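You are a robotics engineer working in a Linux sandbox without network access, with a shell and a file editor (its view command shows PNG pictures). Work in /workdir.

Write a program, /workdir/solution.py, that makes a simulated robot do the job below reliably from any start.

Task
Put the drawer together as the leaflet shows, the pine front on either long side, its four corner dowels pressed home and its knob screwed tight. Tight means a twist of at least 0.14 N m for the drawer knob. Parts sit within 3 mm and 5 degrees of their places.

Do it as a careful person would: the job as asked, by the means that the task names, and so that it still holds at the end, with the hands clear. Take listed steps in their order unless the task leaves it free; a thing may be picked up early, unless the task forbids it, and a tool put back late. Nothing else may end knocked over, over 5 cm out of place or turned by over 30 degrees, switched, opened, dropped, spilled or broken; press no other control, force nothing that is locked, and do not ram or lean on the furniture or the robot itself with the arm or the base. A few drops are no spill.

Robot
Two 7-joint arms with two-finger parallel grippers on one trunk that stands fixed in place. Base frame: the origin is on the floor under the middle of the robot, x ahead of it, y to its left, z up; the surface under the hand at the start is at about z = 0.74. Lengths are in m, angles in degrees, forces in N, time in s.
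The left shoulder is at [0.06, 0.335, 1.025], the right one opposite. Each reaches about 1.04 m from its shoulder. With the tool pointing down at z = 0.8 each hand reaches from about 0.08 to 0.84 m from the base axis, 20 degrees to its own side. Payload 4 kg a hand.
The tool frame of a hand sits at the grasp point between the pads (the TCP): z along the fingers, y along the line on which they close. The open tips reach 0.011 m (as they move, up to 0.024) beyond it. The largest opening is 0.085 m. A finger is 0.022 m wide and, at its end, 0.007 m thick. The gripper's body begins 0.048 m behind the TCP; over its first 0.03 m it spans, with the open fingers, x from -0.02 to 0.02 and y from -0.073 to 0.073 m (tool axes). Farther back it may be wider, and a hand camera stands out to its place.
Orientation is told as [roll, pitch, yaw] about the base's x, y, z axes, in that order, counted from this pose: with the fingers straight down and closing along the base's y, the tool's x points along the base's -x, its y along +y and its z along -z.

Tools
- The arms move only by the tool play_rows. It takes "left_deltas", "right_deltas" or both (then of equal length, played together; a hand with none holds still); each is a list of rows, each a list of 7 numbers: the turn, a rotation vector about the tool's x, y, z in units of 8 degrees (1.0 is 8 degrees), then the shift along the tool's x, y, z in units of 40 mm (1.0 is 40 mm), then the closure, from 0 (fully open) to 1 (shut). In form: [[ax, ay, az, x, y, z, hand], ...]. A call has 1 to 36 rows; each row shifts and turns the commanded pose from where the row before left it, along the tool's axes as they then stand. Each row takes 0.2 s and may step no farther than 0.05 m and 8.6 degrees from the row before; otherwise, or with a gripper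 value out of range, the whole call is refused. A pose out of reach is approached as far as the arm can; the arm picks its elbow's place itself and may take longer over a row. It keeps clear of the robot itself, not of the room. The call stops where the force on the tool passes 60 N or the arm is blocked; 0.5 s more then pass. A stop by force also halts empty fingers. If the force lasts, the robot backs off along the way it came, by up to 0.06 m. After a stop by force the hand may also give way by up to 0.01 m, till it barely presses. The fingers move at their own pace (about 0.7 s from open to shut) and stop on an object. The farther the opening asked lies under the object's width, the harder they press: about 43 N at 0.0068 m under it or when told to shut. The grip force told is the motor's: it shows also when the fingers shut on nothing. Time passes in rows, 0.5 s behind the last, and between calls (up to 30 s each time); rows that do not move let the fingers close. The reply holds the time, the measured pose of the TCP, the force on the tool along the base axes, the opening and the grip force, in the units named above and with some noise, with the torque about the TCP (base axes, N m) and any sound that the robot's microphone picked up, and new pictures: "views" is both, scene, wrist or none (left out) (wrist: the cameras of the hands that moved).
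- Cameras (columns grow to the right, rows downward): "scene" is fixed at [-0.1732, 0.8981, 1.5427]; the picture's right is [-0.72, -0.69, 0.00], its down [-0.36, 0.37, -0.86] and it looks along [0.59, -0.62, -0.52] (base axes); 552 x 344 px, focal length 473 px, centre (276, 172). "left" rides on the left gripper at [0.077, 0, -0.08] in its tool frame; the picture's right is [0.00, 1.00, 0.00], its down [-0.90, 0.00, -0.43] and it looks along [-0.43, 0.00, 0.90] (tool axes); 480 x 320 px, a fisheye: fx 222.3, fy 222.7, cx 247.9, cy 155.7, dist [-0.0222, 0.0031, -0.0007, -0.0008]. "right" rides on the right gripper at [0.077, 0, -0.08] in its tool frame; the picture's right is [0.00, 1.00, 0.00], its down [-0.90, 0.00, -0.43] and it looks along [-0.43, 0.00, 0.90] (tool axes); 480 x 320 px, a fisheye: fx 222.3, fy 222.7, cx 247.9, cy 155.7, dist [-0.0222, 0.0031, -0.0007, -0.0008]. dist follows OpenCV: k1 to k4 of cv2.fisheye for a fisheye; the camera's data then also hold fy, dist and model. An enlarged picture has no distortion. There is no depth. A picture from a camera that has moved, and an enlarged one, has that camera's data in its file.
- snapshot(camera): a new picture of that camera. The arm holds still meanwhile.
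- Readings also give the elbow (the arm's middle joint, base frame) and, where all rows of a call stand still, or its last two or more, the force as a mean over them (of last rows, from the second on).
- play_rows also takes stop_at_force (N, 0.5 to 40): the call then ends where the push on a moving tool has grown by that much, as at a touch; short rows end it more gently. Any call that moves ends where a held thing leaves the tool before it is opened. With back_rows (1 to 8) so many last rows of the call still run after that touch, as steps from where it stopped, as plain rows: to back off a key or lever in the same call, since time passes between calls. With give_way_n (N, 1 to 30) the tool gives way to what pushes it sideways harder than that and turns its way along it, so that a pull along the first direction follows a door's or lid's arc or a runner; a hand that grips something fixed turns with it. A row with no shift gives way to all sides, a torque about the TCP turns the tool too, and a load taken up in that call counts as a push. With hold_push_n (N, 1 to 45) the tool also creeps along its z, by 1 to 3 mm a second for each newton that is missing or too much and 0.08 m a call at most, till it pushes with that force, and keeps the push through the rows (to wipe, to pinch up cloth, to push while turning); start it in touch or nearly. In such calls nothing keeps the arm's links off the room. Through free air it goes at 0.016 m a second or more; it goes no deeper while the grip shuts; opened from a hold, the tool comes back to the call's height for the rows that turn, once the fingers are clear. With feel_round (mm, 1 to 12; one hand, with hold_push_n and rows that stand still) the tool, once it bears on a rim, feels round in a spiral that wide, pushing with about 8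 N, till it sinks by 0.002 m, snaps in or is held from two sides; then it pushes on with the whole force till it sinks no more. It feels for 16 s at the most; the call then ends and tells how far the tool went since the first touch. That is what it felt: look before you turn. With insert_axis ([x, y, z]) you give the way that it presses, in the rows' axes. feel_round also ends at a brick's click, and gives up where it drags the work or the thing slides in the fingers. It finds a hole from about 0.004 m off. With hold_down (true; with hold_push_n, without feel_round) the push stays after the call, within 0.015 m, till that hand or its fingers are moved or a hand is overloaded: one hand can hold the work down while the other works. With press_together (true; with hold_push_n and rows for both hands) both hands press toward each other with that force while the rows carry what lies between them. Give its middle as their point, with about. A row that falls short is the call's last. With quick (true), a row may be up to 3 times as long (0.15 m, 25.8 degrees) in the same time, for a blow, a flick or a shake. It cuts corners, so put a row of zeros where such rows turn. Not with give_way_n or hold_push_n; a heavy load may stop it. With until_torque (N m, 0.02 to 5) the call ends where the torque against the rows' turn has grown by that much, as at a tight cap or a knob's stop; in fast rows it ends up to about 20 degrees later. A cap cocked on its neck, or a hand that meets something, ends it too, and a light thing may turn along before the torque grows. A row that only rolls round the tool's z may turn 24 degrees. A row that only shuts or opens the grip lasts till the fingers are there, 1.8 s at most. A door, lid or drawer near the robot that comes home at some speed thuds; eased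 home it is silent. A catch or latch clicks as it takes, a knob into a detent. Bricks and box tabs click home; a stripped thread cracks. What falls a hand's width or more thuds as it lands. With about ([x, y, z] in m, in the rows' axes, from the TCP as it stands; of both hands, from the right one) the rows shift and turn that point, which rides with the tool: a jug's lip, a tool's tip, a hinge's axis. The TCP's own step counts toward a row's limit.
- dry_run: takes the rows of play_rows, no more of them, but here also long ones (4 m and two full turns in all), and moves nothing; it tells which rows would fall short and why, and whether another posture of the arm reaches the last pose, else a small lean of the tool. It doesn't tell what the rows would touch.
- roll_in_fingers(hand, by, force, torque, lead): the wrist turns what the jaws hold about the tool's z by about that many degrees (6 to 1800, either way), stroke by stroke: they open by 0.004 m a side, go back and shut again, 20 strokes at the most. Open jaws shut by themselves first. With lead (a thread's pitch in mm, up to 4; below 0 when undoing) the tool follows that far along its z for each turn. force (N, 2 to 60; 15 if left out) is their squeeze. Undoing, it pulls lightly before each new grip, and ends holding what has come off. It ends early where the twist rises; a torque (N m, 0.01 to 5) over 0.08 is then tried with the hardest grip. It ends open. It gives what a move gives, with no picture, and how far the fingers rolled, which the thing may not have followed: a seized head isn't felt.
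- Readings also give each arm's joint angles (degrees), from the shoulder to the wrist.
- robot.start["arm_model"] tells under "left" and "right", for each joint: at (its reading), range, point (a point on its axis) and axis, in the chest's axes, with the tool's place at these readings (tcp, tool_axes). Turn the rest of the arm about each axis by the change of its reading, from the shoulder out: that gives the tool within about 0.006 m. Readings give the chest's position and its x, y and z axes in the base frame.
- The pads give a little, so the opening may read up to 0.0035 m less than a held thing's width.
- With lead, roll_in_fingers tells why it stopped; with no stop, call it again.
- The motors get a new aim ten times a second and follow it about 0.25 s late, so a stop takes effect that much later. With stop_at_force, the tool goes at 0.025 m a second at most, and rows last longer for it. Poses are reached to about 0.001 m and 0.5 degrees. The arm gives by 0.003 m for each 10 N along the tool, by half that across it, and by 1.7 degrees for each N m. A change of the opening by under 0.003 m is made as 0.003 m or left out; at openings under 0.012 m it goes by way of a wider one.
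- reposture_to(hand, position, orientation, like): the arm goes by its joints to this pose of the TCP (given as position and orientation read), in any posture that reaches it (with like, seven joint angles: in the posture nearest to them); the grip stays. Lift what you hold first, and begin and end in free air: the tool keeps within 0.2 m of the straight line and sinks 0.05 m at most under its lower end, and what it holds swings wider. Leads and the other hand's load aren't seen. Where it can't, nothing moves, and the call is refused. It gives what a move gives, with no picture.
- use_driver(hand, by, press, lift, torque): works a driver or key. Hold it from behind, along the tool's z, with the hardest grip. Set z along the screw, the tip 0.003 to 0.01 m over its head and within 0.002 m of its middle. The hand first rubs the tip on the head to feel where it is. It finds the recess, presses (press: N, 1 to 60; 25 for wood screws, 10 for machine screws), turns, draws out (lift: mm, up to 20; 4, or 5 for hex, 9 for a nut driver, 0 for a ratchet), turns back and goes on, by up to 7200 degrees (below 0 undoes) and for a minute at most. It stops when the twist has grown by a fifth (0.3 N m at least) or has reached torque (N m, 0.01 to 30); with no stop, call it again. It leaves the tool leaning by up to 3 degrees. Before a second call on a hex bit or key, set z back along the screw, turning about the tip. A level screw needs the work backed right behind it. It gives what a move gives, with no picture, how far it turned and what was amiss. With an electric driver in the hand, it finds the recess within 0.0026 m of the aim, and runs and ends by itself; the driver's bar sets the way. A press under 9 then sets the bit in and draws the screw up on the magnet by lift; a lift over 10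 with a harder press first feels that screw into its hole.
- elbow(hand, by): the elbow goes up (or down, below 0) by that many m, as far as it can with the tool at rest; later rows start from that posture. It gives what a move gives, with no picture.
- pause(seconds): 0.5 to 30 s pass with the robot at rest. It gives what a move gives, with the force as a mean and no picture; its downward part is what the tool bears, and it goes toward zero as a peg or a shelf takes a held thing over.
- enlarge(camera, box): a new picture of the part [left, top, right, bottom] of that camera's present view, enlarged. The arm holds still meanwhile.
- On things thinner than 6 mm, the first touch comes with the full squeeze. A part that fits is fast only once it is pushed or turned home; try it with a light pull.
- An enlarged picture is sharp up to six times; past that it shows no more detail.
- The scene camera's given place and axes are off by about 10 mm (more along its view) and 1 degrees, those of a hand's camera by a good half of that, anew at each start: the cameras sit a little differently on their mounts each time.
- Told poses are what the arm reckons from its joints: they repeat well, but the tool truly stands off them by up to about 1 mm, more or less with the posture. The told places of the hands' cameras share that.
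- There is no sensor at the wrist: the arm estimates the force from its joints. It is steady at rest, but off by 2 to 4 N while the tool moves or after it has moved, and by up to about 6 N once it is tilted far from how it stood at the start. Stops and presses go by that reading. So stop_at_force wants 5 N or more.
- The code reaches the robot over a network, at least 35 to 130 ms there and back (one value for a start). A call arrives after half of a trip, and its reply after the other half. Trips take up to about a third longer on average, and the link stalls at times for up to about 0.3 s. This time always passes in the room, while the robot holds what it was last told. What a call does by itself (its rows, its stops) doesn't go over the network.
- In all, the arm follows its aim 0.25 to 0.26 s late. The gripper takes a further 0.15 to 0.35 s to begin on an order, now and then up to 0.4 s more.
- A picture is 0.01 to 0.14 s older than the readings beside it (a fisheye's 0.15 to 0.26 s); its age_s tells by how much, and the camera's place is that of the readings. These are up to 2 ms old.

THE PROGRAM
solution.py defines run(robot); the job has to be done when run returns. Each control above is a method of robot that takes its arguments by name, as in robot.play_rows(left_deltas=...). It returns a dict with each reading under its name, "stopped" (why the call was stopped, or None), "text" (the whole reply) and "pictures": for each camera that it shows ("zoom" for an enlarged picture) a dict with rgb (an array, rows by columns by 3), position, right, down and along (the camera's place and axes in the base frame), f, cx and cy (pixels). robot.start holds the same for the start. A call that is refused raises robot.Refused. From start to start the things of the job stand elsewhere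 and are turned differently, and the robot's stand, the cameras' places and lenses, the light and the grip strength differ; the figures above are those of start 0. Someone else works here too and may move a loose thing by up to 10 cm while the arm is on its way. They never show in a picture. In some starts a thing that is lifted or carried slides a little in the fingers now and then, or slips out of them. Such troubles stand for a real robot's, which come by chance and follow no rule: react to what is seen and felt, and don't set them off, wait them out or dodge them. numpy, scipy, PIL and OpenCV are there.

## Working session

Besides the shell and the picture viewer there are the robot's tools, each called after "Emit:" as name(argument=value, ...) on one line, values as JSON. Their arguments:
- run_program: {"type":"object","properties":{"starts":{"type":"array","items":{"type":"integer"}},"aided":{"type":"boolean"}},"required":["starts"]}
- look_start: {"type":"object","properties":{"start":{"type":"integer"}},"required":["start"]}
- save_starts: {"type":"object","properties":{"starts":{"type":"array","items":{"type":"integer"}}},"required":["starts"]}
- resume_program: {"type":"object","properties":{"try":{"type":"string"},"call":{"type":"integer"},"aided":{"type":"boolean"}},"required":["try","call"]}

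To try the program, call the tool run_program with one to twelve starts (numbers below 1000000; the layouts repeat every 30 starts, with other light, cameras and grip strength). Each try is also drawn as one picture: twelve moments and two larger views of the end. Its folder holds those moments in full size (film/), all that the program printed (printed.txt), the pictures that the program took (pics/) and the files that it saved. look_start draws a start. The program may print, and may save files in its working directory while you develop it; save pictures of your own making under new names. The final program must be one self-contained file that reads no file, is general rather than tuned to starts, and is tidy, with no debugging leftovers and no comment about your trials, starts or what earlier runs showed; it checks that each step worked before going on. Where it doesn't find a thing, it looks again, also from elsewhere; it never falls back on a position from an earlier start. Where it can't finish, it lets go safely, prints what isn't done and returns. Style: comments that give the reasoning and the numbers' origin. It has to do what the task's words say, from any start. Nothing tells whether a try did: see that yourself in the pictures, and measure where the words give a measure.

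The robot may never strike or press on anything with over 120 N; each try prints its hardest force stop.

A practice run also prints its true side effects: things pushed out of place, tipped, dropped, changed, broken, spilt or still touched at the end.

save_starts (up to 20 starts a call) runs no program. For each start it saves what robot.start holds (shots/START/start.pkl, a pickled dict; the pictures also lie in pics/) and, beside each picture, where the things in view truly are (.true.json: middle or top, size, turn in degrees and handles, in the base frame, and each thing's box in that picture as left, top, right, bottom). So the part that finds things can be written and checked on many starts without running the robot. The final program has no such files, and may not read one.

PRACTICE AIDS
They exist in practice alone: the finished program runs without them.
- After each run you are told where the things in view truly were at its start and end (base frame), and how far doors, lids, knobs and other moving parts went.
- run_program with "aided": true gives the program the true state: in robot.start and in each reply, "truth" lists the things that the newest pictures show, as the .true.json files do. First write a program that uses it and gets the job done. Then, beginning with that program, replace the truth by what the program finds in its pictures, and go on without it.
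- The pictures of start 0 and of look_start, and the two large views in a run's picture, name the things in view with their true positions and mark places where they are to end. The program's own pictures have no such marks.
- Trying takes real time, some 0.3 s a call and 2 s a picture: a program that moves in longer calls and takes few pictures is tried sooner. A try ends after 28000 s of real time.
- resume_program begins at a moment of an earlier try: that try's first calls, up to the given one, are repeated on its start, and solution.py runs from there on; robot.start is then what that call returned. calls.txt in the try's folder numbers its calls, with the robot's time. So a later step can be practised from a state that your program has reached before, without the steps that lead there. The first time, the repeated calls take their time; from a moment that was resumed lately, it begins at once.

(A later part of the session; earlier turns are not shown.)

```bash
cd /workdir && cat src/e_plan.py src/f_search.py
```

```text
# ---------------------------------------------------------------- room for the hands

def tips(width):
    """How far the fingertips stand beyond the TCP: they swing on 57 mm links, 24 mm out when shut."""
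    return 0.024 - 0.057 + np.sqrt(0.057 ** 2 - (width / 2 - 0.006) ** 2)


class Hull:
    """Boxes round a hand in its tool frame, as measured in the other hand's pictures."""
    stuff, boxes = "hand", np.zeros((0, 2, 3))

    def __init__(self, width):
        self.width, half, tip = width, width / 2 / MM, tips(width) / MM
        levels, inner, outer = [tip - 38, tip - 46, tip - 56, -48, -64, -85], [half, half * 0.8, half * 0.4, 0, 0], half + np.array([24, 33, 45, 58, 70])
        self.fingers = MM * np.array([span([-11, 11], [s * half, s * (half + thick)], z) for s in (-1, 1)
                                      for thick, z in ((7, [tip - 5, tip]), (12, [tip - 22, tip - 5]), (15, [tip - 38, tip - 22]))])
        self.links = MM * np.array([span([-20, 20], [s * inner[k], s * min(outer[k], 73)], levels[k:k + 2]) for s in (-1, 1) for k in range(5)])
        self.body = MM * np.array([span([-38, 38], [-38, 38], [-135, -85]), span([-52, -30], [-17, 17], [-122, -82]),
                                   span([30, 100], [-14, 14], [-118, -82]), span([38, 87], [-45, 45], [-178, -132]),
                                   span([-46, 46], [-46, 46], [-355, -135])])
        self.pegs = np.r_[self.fingers, self.links, self.body]
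        grow = np.array([[-1], [1]]) * MM
        self.finger_points = skin(self.fingers, 4 * MM)
        self.arm_points = np.r_[skin(self.links + 2 * grow, 7 * MM), skin(self.body + 8 * grow, 18 * MM)]
        self.points = np.r_[self.finger_points, self.arm_points]
        self.corners = skin(np.r_[self.fingers[::3], self.links[::5], self.body[2::2]], 1.0)


hull = lru_cache(None)(lambda millimetres: Hull(millimetres * MM))


def hull_at(width):
    return hull(int(round(np.clip(width, 0, OPENING) / MM)))


def carry_all(poses, points):
    return points @ poses[:, :3, :3].transpose(0, 2, 1) + poses[:, None, :3, 3]


class Ground:
    """The height of everything on the table, in 1 mm cells. What is clear of it stays clear going straight up."""
    CORNER, CELLS = np.array([0.15, -0.75]), (1000, 1500)

    def __init__(self, things, board):
        self.table = carry(board, BOARD.bounds)[0, 2]
        heights = np.full(self.CELLS, self.table, np.float32)
        points = np.vstack([np.zeros((0, 3))] + [carry(thing.pose, thing.shape.surface) for thing in things])
        points = points[np.argsort(points[:, 2])]
        heights[self.cells(points)] = points[:, 2]
        # The leaflet leans back on its stand behind the board.
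        behind = self.CORNER[0] + np.arange(self.CELLS[0]) * MM - carry(board, [0.245, 0, 0])[0]
        heights = np.maximum(heights, (self.table + np.clip(3 * behind, 0, 0.35))[:, None]).astype(np.float32)
        self.maps = [cv2.dilate(heights, cv2.getStructuringElement(cv2.MORPH_ELLIPSE if size > 3 else cv2.MORPH_RECT, (size, size))) for size in (3, 7, 25)]
        self.maps.append(cv2.erode(self.maps[0], np.ones((7, 7))))

    def height(self, points, berth=0):
        """The ground under `points`, widened by 1, 3 or 12 mm (berth 0, 1, 2) or narrowed by 2 mm (berth 3)."""
        return self.maps[berth][self.cells(points)]

    def cells(self, points):
        return tuple(np.clip(((points[..., a] - self.CORNER[a]) / MM).astype(int), 0, self.CELLS[a] - 1) for a in range(2))

    def gap(self, poses, points, berth=0):
        """For each pose, the least height of `points` over the ground."""
        points = carry_all(np.reshape(poses, (-1, 4, 4)), points)
        return (points[..., 2] - self.height(points, berth)).min(1)

    def bears(self, poses, points, within):
        """Whether a thing could rest at each pose: it neither floats nor lies far inside the ground."""
        points = carry_all(poses, points)
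        return (((points[..., 2] - self.height(points, 1)).min(1) < within)
                & ((points[..., 2] < self.height(points, 3) - within).mean(1) < 0.1))


def strain(hand, poses):
    """How awkward each pose is for the arm; 10 and more is out of its range. It takes the elbow to be up."""
    along, camera = poses[..., :3, 2], poses[..., :3, 0]
    elbow, wrist = hand.limbs(poses)
    length = norm(wrist - hand.shoulder, axis=-1)
    bend = np.degrees(np.arccos(np.clip((unit(wrist - elbow) * along).sum(-1), -1, 1)))
    level = camera[..., :2] - along[..., :2] * camera[..., 2:] / (along[..., 2:] - 1 - 1e-9)    # the camera's side, with the lean undone
    outward = poses[..., :2, 3] - hand.shoulder[:2]
    twist = np.degrees(np.arccos(np.clip((unit(level) * unit(outward)).sum(-1), -1, 1)))
    lean = np.degrees(np.arccos(np.clip(-along[..., 2], -1, 1)))

    def beyond(value, easy, limit):
        return 10 * np.maximum((value - easy) / (limit - easy), 0) ** 3
    return (beyond(length, 0.6, 0.722) + beyond(length, 0.38, 0.265) + beyond(bend, 70, 115) + beyond(twist, 80, 155)
            + beyond(lean, 10, 125) + beyond(-hand.side * wrist[..., 1], -0.05, 0.35) + beyond(norm(wrist[..., :2], axis=-1), 0.32, 0.17))


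# ---------------------------------------------------------------- grips

Grip = namedtuple("Grip", "pose width centre firm")     # tool in the part's frame; centre and RMS radius of the contact


@lru_cache(None)
def grips(shape):
    """All the ways to pinch a shape, as one Grip of arrays."""
    if shape is KNOB:       # only the rim of its head serves, 9 mm from the fingertips
        poses = np.array([shift(z=5.5 * MM) @ turn("y", angle) @ turn("z", flip) @ shift(z=-15 * MM) for angle in range(0, 181, 10) for flip in (0, 180)])
        return Grip(poses, np.full(len(poses), 26 * MM), np.tile([0, 0, 5.5 * MM], (len(poses), 1)), np.full(len(poses), 8 * MM))
    found, pegs = [], shape.surface[len(shape.points):]
    # Besides square across its faces, a leaning panel can be pinched by its two long edges.
    for roll, angle in itertools.product((0, 90) if shape is DOWEL else (0, 60, 75, 90, 105, 120), range(0, 360, 15)):
        frame = turn("x", roll) @ turn("y", angle)
        points = shape.points @ frame[:3, :3]
        low, high = points[:, 1].min(), points[:, 1].max()
        faces = [points[abs(points[:, 1] - side) < 0.3 * MM] for side in (low, high)]
        proud = pegs @ frame[:3, :3]
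        proud = proud[abs(proud[:, 1] - (low + high) / 2) > (high - low) / 2]
        tip, step = tips(high - low), 2 * MM if shape is DOWEL else 8 * MM
        for across in np.arange(-15, 16) * step:
            under = [face[abs(face[:, 0] - across) < 10.5 * MM] for face in faces]
            if not all(map(len, under)):
                continue
            # The part must stay before the links, and before the body and the camera.
            deepest = min(points[(points[:, 0] > across - a) & (points[:, 0] < across + b), 2].min() + room
                          for a, b, room in ((0.022, 0.022, 0.04), (0.105, 0.105, 0.095)))
            deepest = min([deepest, *proud[abs(proud[:, 0] - across) < 0.016, 2] - 2 * MM])
            for depth in max(face[:, 2].min() for face in under) + np.array([3, 4.5, 9, 14, 19, 25]) * MM:
                pads = [face[(face[:, 2] < depth) & (face[:, 2] > depth - 0.037)] for face in under]
                if depth > deepest or not all(map(len, pads)):
                    break
                a, b = (pad.mean(0) for pad in pads)
                if norm((a - b)[::2]) < 0.62 * (high - low):       # within the pads' friction
                    firm = min(np.sqrt(pad[:, ::2].var(0).sum()) for pad in pads) * min(1, (depth - max(a[2], b[2])) / (4 * MM)) ** 0.5
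                    found += [(frame @ shift(across, (low + high) / 2, depth - tip) @ turn("z", flip), high - low,
                               carry(frame, (a + b) / 2), firm * (1 if roll % 90 == 0 else 0.6)) for flip in (0, 180)]
    grip = Grip(*map(np.array, zip(*found)))
    keep = (grip.firm > 1.2 * MM) & (abs(((grip.centre - grip.pose[:, :3, 3]) * grip.pose[:, :3, 0]).sum(1)) < (1 if shape is not DOWEL else 9 * MM))
    return Grip(*(column[keep] for column in grip))


def way_in(poses):
    """The direction from which the jaws come over a thing: as near to straight above as passes between them."""
    closing = poses[..., :3, 1]
    return unit(np.array([0, 0, 1]) - closing * closing[..., 2:])


def room_cost(poses, width, ground):
    """The cost of the crowding at each tool pose (inf: it collides), and how far each jaw may open beyond `width`."""
    cost, spare = np.full(len(poses), np.inf), np.zeros(len(poses))
    shut = hull_at(width)
    live = np.flatnonzero(ground.gap(poses, shut.finger_points) > 0.3 * MM)
    live = live[ground.gap(poses[live], shut.arm_points) > 0]
    for extra, berth, price in ((7 * MM, 1, 0), (4.5 * MM, 1, 0.3), (4 * MM, 0, 1.0), (2 * MM, 0, 2.5)):
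        opened = hull_at(width + 2 * extra)
        backed = poses[live].copy()
        backed[:, :3, 3] += 0.02 * way_in(backed)
        clear = (ground.gap(poses[live], opened.finger_points, berth) > 0.3 * MM) & (ground.gap(backed, opened.finger_points) > 0)
        clear[clear] = ground.gap(poses[live[clear]], opened.arm_points) > 0
        cost[live[clear]], spare[live[clear]] = price, extra
        live = live[~clear]
    return cost, spare


Station = namedtuple("Station", "poses ground tilt")     # equivalent poses of a part; the tool's best tilt there, or None
Choice = namedtuple("Choice", "cost hand width grip tools spares")      # the tool's pose and the jaws' spare room at each station


def rank(hand, shape, stations, count=1, balance=1.0, allowed=None):
    """The cheapest grips that serve at all the stations. Cheap bounds come first, so that few need the full test."""
    grip = grips(shape)
    sideways = ((grip.centre - grip.pose[:, :3, 3]) * grip.pose[:, :3, 0]).sum(1)
    own = (4 * MM / grip.firm) ** 2 + balance * (grip.centre[:, 0] / 0.02) ** 2 + (sideways / (6 * MM)) ** 2
    if allowed is not None:
        own = np.where(allowed, own, np.inf)
    tools, bounds = [], []
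    for station in stations:
        poses = np.array(station.poses)[:, None] @ grip.pose
        cost = strain(hand, poses) + (poses[..., 2, 1] / 0.5) ** 2 + hand.shunned(poses)
        if station.tilt is not None:
            cost += ((np.degrees(np.arctan2(poses[..., 2, 0], -poses[..., 2, 2])) - station.tilt) / 22) ** 2
        cost[(cost > 10) | (poses[..., 2, 2] > -0.2) | np.isinf(own)] = np.inf
        for width in np.unique(grip.width):
            live = np.isfinite(cost) & (grip.width == width)
            cost[live] += np.where(station.ground.gap(poses[live], hull_at(width).corners) > 0, 0, np.inf)
        tools.append(poses)
        bounds.append(cost)
    least = own + sum(bound.min(0) for bound in bounds)
    found = []
    for index in np.argsort(least)[:np.isfinite(least).sum()][:2500]:
        if len(found) >= count and found[count - 1].cost <= least[index]:
            break
        total, chosen, spares = own[index], [], []
        for station, poses, bound in zip(stations, tools, bounds):
            live = np.flatnonzero(bound[:, index] < bound[:, index].min() + 4)
            cost, spare = room_cost(poses[live, index], grip.width[index], station.ground)
            cost += bound[live, index]
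            total += cost.min()
            chosen.append(poses[live[cost.argmin()], index])
            spares.append(spare[cost.argmin()])
            if np.isinf(total):
                break
        else:
            found.append(Choice(total, hand, grip.width[index], grip.pose[index], chosen, spares))
            found.sort(key=lambda choice: choice.cost)
    return found[:count]


def clash(pose, width, other_pose, points, margin):
    """Whether `points`, carried by `other_pose`, come within `margin` of a hand."""
    points = carry(inv(pose) @ other_pose, points)
    return inside(hull_at(width).pegs, points[norm(points[:, :2], axis=1) < 0.105 + margin], margin).any()


def arms_meet(hand, pose, other, other_pose):
    """Whether two arms, each some 0.1 m thick, come too near each other."""
    a, b = (np.linspace([h.shoulder, *h.limbs(p)], [*h.limbs(p), carry(p, [0, 0, -0.17])], 8).reshape(-1, 3) for h, p in ((hand, pose), (other, other_pose)))
    return norm(a[:, None] - b, axis=2).min() < 0.15


def vantages(hand, target, eyes, ground):
    """Tool poses that put the camera at one of `eyes` and `target` in the part of the picture
    above the fingers (12 degrees over its middle), with their costs."""
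    turns = np.array([aiming([0, 0, 0], bearing, tilt) for bearing in range(0, 360, 20) for tilt in (0, 15, 30, 45, 60)])
    poses = np.repeat(turns[None], len(eyes), 0)
    poses[..., :3, 3] = np.array(eyes)[:, None] - turns[:, :3, :3] @ CAMERA[:3, 3]
    poses = poses.reshape(-1, 4, 4)
    x, y, z = np.einsum("ni,nij->jn", target - (poses @ CAMERA)[:, :3, 3], (poses @ CAMERA)[:, :3, :3])
    cost = strain(hand, poses) + (np.degrees(np.arctan2(x, z)) / 22) ** 2 + ((np.degrees(np.arctan2(y, z)) + 12) / 8) ** 2 + hand.shunned(poses)
    poses, cost = poses[cost < 10], cost[cost < 10]
    clear = (ground.gap(poses, hull_at(OPENING).points[::3], 2) > 0.03) & (poses[:, 2, 3] > ground.table + 0.12)
    return poses[clear], cost[clear]


def meeting(giver, taker, shape, spot, ground):
    """The part's pose over `spot` at which two hands with these grips are most at ease, and its cost."""
    poses = np.tile(shift(*spot), (6000, 1, 1))
    poses[:, :3, :3] = Rotation.random(len(poses), 0).as_matrix()
    cost = 0
    for choice in (giver, taker):
        tools = poses @ choice.grip
        cost = cost + strain(choice.hand, tools) + choice.hand.shunned(tools) + 2 * (1 + choice.hand.side * tools[:, 1, 2]) ** 2
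    pose = poses[cost.argmin()]
    points = np.vstack([shape.points] + [carry(choice.grip, hull_at(choice.width + 0.02).points) for choice in (giver, taker)])
    return up(0.03 - ground.gap(pose, points, 2)[0]) @ pose, cost.min()


def handovers(giver, taker, shape, here, there, spot):
    """Pairs of grips by which one hand picks a part up near an end and the other takes it from there."""
    along = grips(shape).centre[:, 0] / shape.bounds[1, 0]
    picks = [choice for side in (-1, 1) for least in (0.5, 0.75)
             for choice in rank(giver, shape, [here], 8, 0.05, side * along > least)]
    seats = rank(taker, shape, [there], 16) if picks else []
    found = []
    for first, second in sorted(itertools.product(picks, seats), key=lambda pair: pair[0].cost + pair[1].cost):
        wide, points = first.width + 0.016, hull_at(second.width + 0.02).points
        if not any(clash(first.grip @ up(-a), wide, second.grip @ up(-b), points, 3 * MM) for a, b in ((0, 0), (0, 0.03), (0.03, 0))):
            pose, cost = meeting(first, second, shape, spot, here.ground)
            found.append((first.cost + second.cost + cost, first, second, pose))
            if len(found) == 12:
                break
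    return found


# ---------------------------------------------------------------- seeking a part whose place is not known

FLIPS = np.array([np.eye(4), turn("x", 180), turn("y", 180), turn("z", 180)])      # these leave a box as it is


def pick_apart(order, features, count):
    """The first `count` of `order` whose features differ by more than 1 from all those taken before."""
    taken = []
    while len(order) and len(taken) < count:
        taken.append(order[0])
        order = order[norm(features[order] - features[order[0]], axis=1) > 1]
    return np.array(taken, int)


class Sketch:
    """The straight edges of a picture that no known thing accounts for."""
    BINS = 12       # of direction

    def __init__(self, view, known):
        self.view = view
        logs = np.log(cv2.GaussianBlur(view.image, None, 0.8) + 25)
        layers = (logs.mean(2) - 3.2) * 104, (logs[..., 0] - logs[..., 2]) * 170 + 100       # brightness and warmth
        found = [cv2.createLineSegmentDetector().detect(layer.clip(0, 255).astype(np.uint8))[0] for layer in layers]
        segments = np.vstack([np.zeros((0, 2, 2))] + [lines.reshape(-1, 2, 2) + 0.5 for lines in found if lines is not None])
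        segments = segments[norm(segments[:, 1] - segments[:, 0], axis=1) > 8]
        edges = Edges(view, known, [])
        self.known = self.nearness(edges.middle[:, None] + edges.along[:, None] * [[-0.6], [0.6]], 2.0)
        samples, along = np.linspace(segments[:, 0], segments[:, 1], 7), segments[:, 1] - segments[:, 0]
        rays = self.rays(samples[3])
        self.segments = segments[(self.read(self.known, samples, along).mean(0) < 0.5) & (cast(view.hands, view.eye, rays)[1] < 0)]
        self.fresh = self.nearness(self.segments, 2.5)

    def direction(self, along):
        return np.round(np.arctan2(along[..., 1], along[..., 0]) * self.BINS / np.pi).astype(int) % self.BINS

    def nearness(self, segments, tolerance):
        """For each direction a map: 1 on the segments that run about that way, falling off over `tolerance` pixels."""
        maps = np.ones((self.BINS, *self.view.image.shape[:2]), np.uint8)
        for (a, b), direction in zip((segments * 16 - 8).astype(int).tolist(), self.direction(segments[:, 1] - segments[:, 0])):
            for k in (-1, 0, 1):
                cv2.line(maps[(direction + k) % self.BINS], a, b, 0, shift=4)
        return np.exp(-0.5 * (np.array([cv2.distanceTransform(m, cv2.DIST_L2, 3) for m in maps]).clip(0, 50) / tolerance) ** 2)

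    def read(self, maps, pixels, along):
        u, v = np.moveaxis(np.clip(pixels, 0, np.array(maps.shape[:0:-1]) - 1).astype(int), -1, 0)
        return maps[self.direction(along), v, u] * self.view.shows(pixels)

    def rays(self, pixels):
        lens = self.view.picture
        flat = (pixels - [lens["cx"], lens["cy"]]) / lens["f"]
        return unit(np.concatenate([flat, np.ones_like(flat[..., :1])], -1)) @ self.view.camera[:3, :3].T

    def support(self, points, directions):
        pixels = self.view.project(points)
        return self.read(self.fresh, pixels, self.view.project(points + 0.002 * directions) - pixels)


def lines_in_space(sketches, ground):
    """Stretches of line over the table on which the unexplained edges of two or more pictures agree."""
    found = [np.zeros((0, 2, 3))]
    for a, b in itertools.permutations(sketches, 2):
        rays, others = a.rays(a.segments), b.rays(b.segments)
        own, planes = (unit(np.cross(r[:, 0], r[:, 1])) for r in (rays, others))
        reach = (planes @ (b.view.eye - a.view.eye))[:, None] / (np.einsum("nek,mk->nme", rays, planes) + 1e-9)
        ends = (a.view.eye + reach[..., None] * rays[:, None])[(reach > 0.1).all(2) & (reach < 0.7).all(2) & (abs(own @ planes.T) < 0.985)]
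        height = ends[..., 2] - ground.table
        found.append(ends[(height > -0.004).all(1) & (height < 0.13).all(1) & (abs(norm(ends[:, 1] - ends[:, 0], axis=1) - 0.13) < 0.11)])
    ends = np.vstack(found)
    ends = ends[ground.height(ends.mean(1), 3) < ends[..., 2].mean(1) + 0.004]
    along = ends[:, 1] - ends[:, 0]
    support = np.sort([sketch.support(np.linspace(ends[:, 0], ends[:, 1], 9), unit(along)).mean(0) for sketch in sketches], axis=0)
    score = support[:-1].sum(0) ** 2 * norm(along, axis=1) ** 0.7
    return ends[pick_apart(np.argsort(-score), np.c_[ends.mean(1), abs(along) / 2] / 0.004, 50)]


def framed(points, x_axes, rolls):
    """Poses at `points` with these x axes, rolled about them by `rolls` radians."""
    level = unit(np.cross([0.001, 0.002, 1], x_axes))
    y_axes = level * np.cos(rolls)[:, None] + np.cross(x_axes, level) * np.sin(rolls)[:, None]
    poses = np.tile(np.eye(4), (len(points), 1, 1))
    poses[:, :3] = np.stack([x_axes, y_axes, np.cross(x_axes, y_axes), points], -1)
    return poses


def guesses_by_edges(shape, sketches, ground):
    """Lays the long edges of `shape` on lines in space at random, then breeds the poses that match best."""
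    random, count = np.random.default_rng(0), 120000
    lines = lines_in_space(sketches, ground)
    if not len(lines):
        return []
    lines = lines[(random.random(count) ** 1.5 * len(lines)).astype(int)]
    poses = framed(lines.mean(1), unit(lines[:, 1] - lines[:, 0]) * random.choice([-1, 1], (count, 1)), random.uniform(0, 2 * np.pi, count))
    spots = shape.bounds[1] * random.choice([-1, 1], (count, 3))
    spots[:, 0] = random.uniform(-1, 1, count) * np.maximum(shape.bounds[1, 0] - norm(lines[:, 1] - lines[:, 0], axis=1) / 2, 0.004)
    poses[:, :3, 3] -= np.einsum("nij,nj->ni", poses[:, :3, :3], spots)

    lengths = norm(shape.lines[:, 1] - shape.lines[:, 0], axis=1)
    which = np.repeat(np.arange(len(lengths)), np.round(np.sqrt(lengths / (6 * MM)) * (lengths > 5 * MM)).astype(int))
    along = shape.lines[which, 1] - shape.lines[which, 0]
    part = (np.arange(len(which)) - np.searchsorted(which, which) + 0.5) / np.bincount(which)[which]
    points, faces, weight = shape.lines[which, 0] + along * part[:, None], shape.corners[which], np.sqrt(lengths[which])

    def rate(batch):
        places, directions, score = carry_all(batch, points), unit(along) @ batch[:, :3, :3].transpose(0, 2, 1), 0
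        for sketch in sketches:
            eyes = np.einsum("ni,nij->nj", sketch.view.eye - batch[:, :3, 3], batch[:, :3, :3])
            facing = (np.einsum("nj,pfj->npf", eyes, faces) > np.einsum("pj,pfj->pf", points, faces)).any(2)
            score = score + (sketch.support(places, directions) * facing) @ weight
        return score

    corners = skin(shape.bounds[None], 1.0)
    for size, kept in ((1.0, 400), (0.7, 200), (0.5, 120), (0.3, 60), (0.0, 14)):
        poses = poses[carry_all(poses, corners)[..., 2].min(1) > ground.table - 0.005]
        poses = poses[:60000][ground.bears(poses[:60000], points[::3], 0.008)][:30000]
        if not len(poses):
            return []
        scores = np.concatenate([rate(poses[first:first + 2000]) for first in range(0, len(poses), 2000)])
        features = np.c_[poses[:, :3, 3] / 0.005, poses[:, :3, 0] / 0.05, poses[:, :3, 1] / 0.2]
        poses = poses[pick_apart(np.argsort(-scores)[:4000], features, kept)]
        if size:
            steps = np.tile(np.eye(4), (len(poses), 20, 1, 1))
            noise = random.normal(size=(len(poses), 16, 6)) * size
            steps[:, 4:, :3, :3] = Rotation.from_rotvec((noise[..., 3:] * [0.1, 0.015, 0.015]).reshape(-1, 3)).as_matrix().reshape(-1, 16, 3, 3)
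            steps[:, 4:, :3, 3], steps[:, :4] = noise[..., :3] * [4 * MM, 1.2 * MM, 1.2 * MM], FLIPS
            poses = (poses[:, None] @ steps).reshape(-1, 4, 4)
    return list(poses)


def guesses_by_colour(shape, views, known, ground):
    """The knob is the yellowest and a dowel the reddest thing about: finds the places in space that are so in all views."""
    layers = []
    for view in views:
        red, green, blue = np.moveaxis(np.log(cv2.GaussianBlur(view.image, None, 1.5) + 12), -1, 0)
        layer = green - blue - 0.7 * (red - green) if shape is KNOB else red - green - 0.4 * (green - blue)
        for thing in known:
            if thing.shape.stuff == shape.stuff:
                outline = cv2.convexHull(view.project(carry(thing.pose, skin(thing.shape.bounds[None] + [[-MM], [MM]], 1.0))).clip(-3000, 3000).astype(np.int32))
                cv2.fillConvexPoly(layer, outline, float(np.median(layer)))
        layers.append(copy(view))
        layers[-1].image = np.dstack([layer - np.median(layer)] * 3)

    def colour(points):
        """The mean over the views but the worst, in which the thing may be hidden."""
        pixels = [view.project(points) for view in layers]
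        seen = np.sort([np.minimum(view.sample(p)[..., 0], 0.5) * view.shows(p) for view, p in zip(layers, pixels)], axis=0)
        return seen[len(views) > 2:].mean(0) + 0.3 * seen[0]

    middle = np.mean([view.eye + view.camera[:3, 2] * (ground.table + 0.04 - view.eye[2]) / view.camera[2, 2] for view in views], 0)
    grid = np.mgrid[-0.2:0.2:0.003, -0.2:0.2:0.003, 0.003:0.1:0.003].reshape(3, -1).T + [*middle[:2], ground.table]
    grid = grid[(grid[:, 2] > ground.height(grid, 3)) & (grid[:, 2] < ground.height(grid, 2) + 0.025)]
    grid = grid[:len(grid) // 100 * 100].reshape(-1, 100, 3)
    scores, grid = colour(grid).ravel(), grid.reshape(-1, 3)
    random, found = np.random.default_rng(0), []
    for peak in grid[pick_apart(np.argsort(-scores)[:3000], grid / 0.025, 4)]:
        if shape is KNOB:       # it stands on either end, or lies with its axis 70 degrees from upright
            tilts = [(0, 0), (0, 180), *itertools.product(range(0, 360, 30), [70]), *itertools.product(range(0, 360, 60), (35, 110))]
            near = grid[(norm(grid - peak, axis=1) < 0.02) & (scores > 0.8 * scores[norm(grid - peak, axis=1) < 0.02].max())].mean(0)
            poses = np.array([shift(*near) @ turn("z", azimuth) @ turn("y", tilt) @ up(-2 * MM) for azimuth, tilt in tilts])
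            poses[:, 2, 3] -= np.clip(ground.gap(poses, shape.points), -8 * MM, 8 * MM)
            found += list(poses)
        else:
            axes = unit(random.normal(size=(8000, 3)))
            poses = framed(peak + axes * random.uniform(-0.02, 0.02, (8000, 1)) + random.normal(size=(8000, 3)) * 2 * MM, axes, np.zeros(8000)) @ turn("y", 90)
            rated = colour(carry_all(poses, np.linspace([0, 0, -0.02], [0, 0, 0.02], 11))).mean(1)
            found += list(poses[pick_apart(np.argsort(-rated)[:500], np.c_[poses[:, :3, 3] / 0.005, abs(poses[:, :3, 2]) / 0.25], 3)])
    return found


def search(part, views, known, ground, hints=()):
    """The pose of `part` that best explains what the views show beyond the known things, or None.
    `hints` are slots and holes, where it may stand although that is inside the ground."""
    shape, sketches = part.shape, [Sketch(view, known) for view in views]

    def judged(pose, doubt):
        thing = part.at(fit([part.at(pose)], known, views, pose, doubt, 20) @ pose)
        seen = expected = 0.0
        for sketch in sketches:
            edges = Edges(sketch.view, [thing], known)
            weight = edges.weight * (1 - sketch.read(sketch.known, edges.middle, edges.along))
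            seen, expected = seen + edges.shown() @ weight, expected + weight.sum()
        possible = ground.bears(thing.pose[None], shape.points, 0.004)[0] or any(
            norm((inv(hint) @ thing.pose)[:2, 3]) < 3 * MM and abs(hint[:3, 2] @ thing.pose[:3, 2]) > 0.98 for hint in hints)
        return (seen - 0.5 * expected) * possible, seen / (expected + 1e-9) * possible, thing.pose

    if isinstance(shape, Turned):
        results = [judged(pose, [3, 3, 3, 10, 10, 0.01]) for pose in [*hints, *guesses_by_colour(shape, views, known, ground)]]
        flips = FLIPS[:1]
    else:
        results = [judged(pose, [3, 1.5, 1.5, 4, 1, 1]) for pose in [*hints, *guesses_by_edges(shape, sketches, ground)]]
        flips = FLIPS
    if not results:
        return None
    best = max(results, key=lambda result: result[0])[2]
    score, share, pose = max(results + [judged(best @ flip, [4, 1, 1, 2, 0.5, 0.5]) for flip in flips], key=lambda result: result[0])
    return pose if score > 3 and share > 0.55 else None


def wrong_way_round(part, others, views):
    """Whether a panel's grooves and notches are clearly elsewhere than they are believed to be."""
    if isinstance(part.shape, Turned):
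        return False
    scores = [expected * (share - 0.5) for expected, share in (evidence([part.at(part.pose @ flip)], others, views) for flip in FLIPS)]
    return max(scores) > scores[0] + 4
```

```bash
cd /workdir && cat src/g_scene.py
```

```text
# ---------------------------------------------------------------- what is where

class Mishap(Exception):
    """A step did not go as planned; the robot looks again and tries anew."""


class Part(Thing):
    """`seat`: its pose in the drawer. Heights over the seat, along its z: `entry`, where it can first
    touch the drawer, and `release`, where the fingers let go. `slot`: its place on the board, where it is sought first."""

    def __init__(self, name, shape, seat, entry, release, slot):
        super().__init__(name, shape, None)
        self.seat, self.entry, self.release, self.slot = seat, entry * MM, release * MM, slot
        self.lost = self.seated = self.pressed = self.jammed = False


def kit():
    """The parts in the leaflet's order. The front goes on the robot's side, where its knob can be turned."""
    return [Part("right side", SIDE, place(0, -109, 24), 10, 0, place(135, 267, 18)),
            Part("left side", SIDE, place(0, 109, 24, 180), 10, 0, place(135, 315, 18, 180)),
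            Part("back", BACK, place(64, 0, 24, 90), 24, 0, place(55, -240, 18)),
            Part("front", FRONT, place(-64, 0, 24, -90), 24, 0, place(55, -310, 9) @ turn("x", -90)),
            *[Part(f"dowel {n + 1}", DOWEL, place(64 * sx, 109 * sy, 28), 41.5, 19, place(125 + 25 * sx, 193 + 19 * sy, 16.5))
              for n, (sx, sy) in enumerate(SIGNS[2:] + SIGNS[:2])],
            *[Part(f"long divider {n + 1}", LONG, place(x, 0, 22, 90), 48, 0, place(55, y, 16)) for n, (x, y) in enumerate(((30, -160), (-30, -198)))],
            *[Part(f"short divider {n + 1}", SHORT, place(0, y, 22), 48, 0, place(-30, 201 + 38 * n, 16)) for n, y in enumerate((-76, -26, 26, 76))],
            Part("trough", TROUGH, place(0, 0, 37, 90), 16, 6, place(150, 0, 0, 90)),
            Part("knob", KNOB, place(-82, 0, 24) @ turn("y", -90), 11, 4.8, place(-70, 160, 3))]


def corners_of(thing, margin=0.0):
    return carry(thing.pose, skin(thing.shape.bounds[None] + [[-margin], [margin]], 1.0))


def toward(azimuth, elevation):
    return (turn("z", azimuth) @ turn("y", -elevation))[:3, 0]


class Scene:
    """Keeps track of the things on the table, and moves the hands round them."""

    def __init__(self, robot):
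        readings = dict(robot.start)
        self.hands = [Hand(robot, readings, name) for name in ("left", "right")]
        self.lenses = {hand: View(robot.start["pictures"][hand.name], hand, []) for hand in self.hands}
        self.parts = kit()
        self.bottom, self.board, self.racks = Thing("bottom", BOTTOM, None), Thing("board", BOARD, None), Thing("racks", RACKS, None)
        self.loads = {}     # hand: (part, its pose in the tool's frame)

    def other(self, hand):
        return self.hands[hand is self.hands[0]]

    def things(self, *left_out):
        for hand, (part, held) in self.loads.items():
            part.pose = hand.pose @ held
        return [thing for thing in [self.board, self.racks, self.bottom] + [part for part in self.parts if not part.lost] if thing not in left_out]

    def ground(self, *left_out):
        return Ground(self.things(*left_out, *[part for part, _ in self.loads.values()]), self.board.pose)

    def drawer(self):
        return [self.bottom] + [part for part in self.parts if part.seated and isinstance(part.shape, Blocks)]

    # ---- moving

    def rest_pose(self, hand):
        return aiming([0.36, 0.42 * hand.side, 1.0], 0)

    def course(self, hand, goal, ground, width=0.0):
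        """The height at which the hand and its load clear all that lies on the way to `goal`, and whether the other hand is in that way."""
        points, berth, other = hull_at(max(width, hand.width)).points, 0.03, self.other(hand)
        if hand in self.loads:
            part, held = self.loads[hand]
            points, berth = np.r_[points, carry(held, part.shape.points[::3])], 0.016
        route = np.array([hand.aim, *hand.route(hand.aim, goal)])
        height = (route[:, 2, 3] + berth - ground.gap(route, points, 2)).max()
        path = [up(max(0, height - pose[2, 3])) @ pose for pose in route[1:]] + [goal]
        return height, any(clash(other.aim, other.width, pose, points, 0.035) or arms_meet(hand, pose, other, other.aim) for pose in path)

    def travel(self, hand, goal, width=None, yielding=True, ground=None):
        """Takes the hand over everything in the way to `goal`; the other hand steps aside if need be."""
        ground, other = ground or self.ground(), self.other(hand)
        for attempt in range(3):
            height, blocked = self.course(hand, goal, ground, width or 0.0)
            if blocked and yielding:
                self.park(other, ground)
            if width is not None and ground.gap(hand.aim, hull_at(width).points, 1) < 0:       # no room to open here
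                hand.go(up(max(0, height - hand.aim[2, 3])) @ hand.aim)
            stopped = hand.travel(goal, height, width=width, rest=2)
            if stopped and SHORT_OF not in stopped:
                self.check(hand, stopped)
            hand.raise_elbow()
            if not stopped and (attempt == 2 or (abs(hand.joints) < JOINT_ENDS - 8).all()):
                return
            if stopped and "other arm" in stopped:
                other.raise_elbow()
                if yielding:
                    self.park(other, ground)
            elif attempt < 2:
                self.unwind(hand, goal)
        hand.failures.append(goal)
        raise Mishap(f"the {hand.name} arm cannot get there")

    def park(self, hand, ground=None):
        self.travel(hand, self.rest_pose(hand), yielding=False, ground=ground)

    def unwind(self, hand, goal):
        """A joint is at its end, so the arm takes another posture. On the way the tool may stray by
        0.2 m and sink by 0.05 m, so that is done high up and well before the leaflet."""
        def aloft(pose):
            return shift(min(0.0, 0.55 - pose[0, 3]), 0, max(0.0, 0.98 - pose[2, 3])) @ pose

        hand.go(up(0.06) @ hand.aim, aloft(up(0.06) @ hand.aim))
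        try:
            if hand.aim[2, 3] > 0.94:
                hand.reposture(aloft(goal))
        except hand.robot.Refused:
            pass

    @staticmethod
    def check(hand, stopped):
        if stopped:
            raise Mishap(f"the {hand.name} hand was stopped: {stopped}")

    # ---- looking

    def look(self, hand, points=None):
        """A picture by the hand's camera, enlarged round `points` (six times at most)."""
        if points is None:
            return View(hand.call("snapshot", camera=hand.name)["pictures"][hand.name], hand, self.hands)
        lens = self.lenses[hand].through(hand.pose @ hand.mount @ CAMERA)
        size = np.array(lens.image.shape[1::-1])
        pixels = np.clip(lens.project(points), 0, size)
        half = np.clip(np.ptp(pixels, axis=0).max() / 2 + 4, 40, size[1] / 2)
        middle = np.clip((pixels.min(0) + pixels.max(0)) / 2, half, size - half)
        frame = [int(corner) for corner in np.r_[middle - half, middle + half]]
        return View(hand.call("enlarge", camera=hand.name, box=frame)["pictures"]["zoom"], hand, self.hands)

    def find_bottom(self):
        """The bottom is the one light rectangle of its size on dark ground. Sought in a wide picture,
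        redrawn as from straight above at 2 mm a pixel, on a table that is about 0.74 m high."""
        xs, ys, level = np.arange(0.25, 1.0, 0.002), np.arange(-0.55, 0.55, 0.002), 0.764
        points = np.stack(np.meshgrid(xs, ys, [level], indexing="ij"), -1)[:, :, 0]
        unknown = Ground([], shift(0.7, 0, level + 0.1))       # till the kit has been seen, it is taken to stand 0.1 m high everywhere
        for hand, x, y in zip(self.hands[::-1] * 2, (0.47, 0.47, 0.55, 0.55), (-0.05, 0.05, -0.25, 0.25)):
            for mover, goal in ((self.other(hand), self.rest_pose(self.other(hand))), (hand, aiming([x, y, 1.03], 0, 25))):
                self.travel(mover, goal, OPENING, ground=unknown)
            view = self.look(hand)
            pixels = view.project(points)
            red, _, blue = np.moveaxis(view.sample(pixels), -1, 0)
            woody = (np.log(np.maximum(red - 0.5 * blue, 25)) - np.log(25)) * view.shows(pixels)
            matches, yaws = [], np.arange(-45, 46, 2)
            for yaw in yaws:
                x, y = np.tensordot(turn("z", -yaw)[:2, :2], np.mgrid[-75:76, -75:76] * 2, 1)
                rim = np.maximum(abs(x) - 70, abs(y) - 115)
                inner, outer = rim < -2, (rim > 2) & (rim < 14)
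                matches.append(cv2.filter2D(woody, -1, inner / inner.sum() - outer / outer.sum()))
            yaws, places, found = yaws[np.argmax(matches, 0)].ravel(), points.reshape(-1, 3), []
            for peak in pick_apart(np.argsort(-np.max(matches, 0).ravel()), places / 0.08, 5):
                guess = Thing("bottom", BOTTOM, shift(*places[peak]) @ turn("z", yaws[peak]))
                pose = fit([guess], [], [view], guess.pose, [4, 4, 3, 0.3, 0.3, 1.5]) @ guess.pose
                expected, share = evidence([guess.at(pose)], [], [view])
                found.append((share * (expected > 40), pose))
            share, pose = max(found, key=lambda result: result[0])
            if share > 0.55:
                return shift(*pose[:2, 3], level) @ turn("z", heading(pose[:3, 0]))
        raise Mishap("the drawer's bottom is not to be seen")

    def calibrate(self):
        """The cameras sit some millimetres off on their mounts, and the arms disagree by one or two.
        Both follow from views of the bottom with the hands turned and tilted in different ways."""
        views, sightings, corners = [], [], skin(BOTTOM.bounds[None] * [1, 1, 0], 1.0)
        for hand in self.hands[::-1]:
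            for twist, tilt, distance in ((0, 12, 0.27), (70, 5, 0.24), (50, 45, 0.23), (0, 48, 0.25), (-50, 45, 0.23), (-70, 5, 0.24), (0, -5, 0.21)):
                pose = aiming([0, 0, 0], heading(self.bottom.middle - hand.shoulder) + twist, tilt) @ CAMERA @ turn("x", 8)
                pose[:3, 3] = self.bottom.middle - distance * pose[:3, 2]
                pose = pose @ turn("x", -8) @ inv(CAMERA)
                if strain(hand, pose) < 6:
                    self.travel(hand, pose)
                    view = self.look(hand, carry(self.bottom.pose, corners * 1.15))
                    seen = self.bottom.at(fit([self.bottom], [], [view], self.bottom.pose, [7, 7, 5, 0.8, 0.8, 1.2], 150) @ self.bottom.pose)
                    if evidence([seen], [], [view])[1] > 0.4:
                        views.append(view)
                        sightings.append(view.project(carry(seen.pose, corners)))
        if min(sum(view.name == hand.name for view in views) for hand in self.hands) < 3:
            raise Mishap("the cameras could not be calibrated")

        def unpack(x):      # millimetres and degrees: two mounts, the bottom, half the arms' disagreement
            left, right, bottom = (shift(*x[k:k + 3] * MM) @ spin(x[k + 3:k + 6]) for k in (0, 6, 12))
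            mounts = {"left": about(CAMERA[:3, 3], left), "right": about(CAMERA[:3, 3], right)}
            return mounts, self.bottom.pose @ bottom, {"left": x[18:] * MM, "right": -x[18:] * MM}

        def misfit(x):
            mounts, bottom, biases = unpack(x)
            cameras = [shift(*biases[view.name]) @ view.tool @ mounts[view.name] @ inv(view.tool) @ view.camera for view in views]
            errors = [view.through(camera).project(carry(bottom, corners)) - seen for view, camera, seen in zip(views, cameras, sightings)]
            return np.r_[np.ravel(errors) / 0.7, x / np.array(([6] * 3 + [1] * 3) * 2 + [20, 20, 10, 0.1, 0.1, 3] + [1.5] * 3)]

        mounts, pose, biases = unpack(least_squares(misfit, np.zeros(21), loss="soft_l1").x)
        for hand in self.hands:
            hand.mount, hand.bias, hand.aim = mounts[hand.name], biases[hand.name], shift(*biases[hand.name]) @ hand.aim
        self.carry_along(shift(*pose[:3, 3]) @ turn("z", heading(pose[:3, 0])) @ inv(self.bottom.pose))

    def carry_along(self, motion):
        """The board and all that is on it have moved by `motion`."""
        for thing in [self.board, self.racks, self.bottom, *self.parts]:
            thing.pose = motion @ thing.pose

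    def register(self, views, anchors, others):
        """Corrects each view's camera by things whose places are known. That takes out what the arms
        misreckon in that posture: about a millimetre and 0.2 degrees."""
        return [view.through(inv(fit(anchors, others, [view], view.camera, [1.2, 1.2, 1.2, 0.2, 0.2, 0.2], 20)) @ view.camera) for view in views]

    def views_round(self, centre, radius):
        """Enlarged pictures of a region from four sides, each by the hand that gets there best."""
        ground, views, distance = self.ground(), [], max(0.2, 1.9 * radius)
        region = centre + np.vstack([circle(radius, z, 12) for z in (-0.01, 0.045)])
        for azimuth in (180, 270, 0, 90):
            eyes = [centre + distance * toward(azimuth + aside, elevation) for elevation in (50, 60, 70, 80) for aside in (-25, 0, 25)]
            options = []
            for hand in self.hands:
                poses, cost = vantages(hand, centre, eyes, ground)
                cost += 30 * (1 - unit((poses @ CAMERA)[:, :3, 3] - centre) @ toward(azimuth, 55)) + norm(poses[:, :3, 3] - hand.aim[:3, 3], axis=1)
                options += [(cost.min(), hand, poses[cost.argmin()])] if len(cost) else []
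            if options:
                _, hand, pose = min(options, key=lambda option: option[0])
                if norm((self.other(hand).aim[:3, 3] - centre)[:2]) < radius + 0.08:       # it would hide things
                    self.park(self.other(hand))
                self.travel(hand, pose, OPENING, ground=ground)
                views.append(self.look(hand, region))
        return views

    def survey(self, centre, radius=0.15):
        """Looks round `centre`: seeks the lost parts there, and makes sure that the others are where they were."""
        views = self.views_round(centre, radius)
        if len(views) < 2:
            return
        anchors = [thing for thing in self.things() if isinstance(thing.shape, Blocks)]
        others = [thing for thing in self.things() if thing not in anchors]
        views = self.register(views, anchors, others)
        near = [part for part in self.parts if not part.lost and norm((part.middle - centre)[:2]) < radius]
        self.seek([part for part in self.parts if part.lost], views)       # first, since these may lie on the others
        for part in near:
            self.confirm(part, views)
        self.seek([part for part in near if part.lost], views)

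    def seek(self, parts, views):
        for part in parts:
            kin = [other for other in self.parts if other.shape is part.shape]
            hints = [self.board.pose @ other.slot for other in kin] + [self.seat(other) for other in kin]
            pose = search(part, views, self.things(), self.ground(), hints)
            if pose is not None:
                part.pose, part.lost = pose, False

    def confirm(self, part, views):
        """Refits a part near where it should be. Parts that are there show 70 to 90 % of their edges."""
        others = self.things(part)
        pose = fit([part], others, views, part.pose, [1.5, 1.5, 1.5, 2, 1, 1], 20) @ part.pose
        expected, share = evidence([part.at(pose)], others, views)
        if expected < 5:
            return
        if share < (0.55 if len(views) > 1 and not part.seated else 0.42):
            part.lost, part.seated = True, False
        elif not part.seated or self.off_seat(part, pose) > 3 * MM:
            part.pose, part.seated = pose, False

    def seat(self, part, height=0.0):
        return self.bottom.pose @ part.seat @ up(height)

    def off_seat(self, part, pose, height=0.0):
        """How far the part's farthest end is from where it belongs."""
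        ends = skin(part.shape.bounds[None] * ([0, 0, 1] if isinstance(part.shape, Turned) else 1), 1.0)
        return min(norm(carry(pose, ends) - carry(self.seat(part, height) @ twin, ends), axis=1).max() for twin in part.shape.twins)
```

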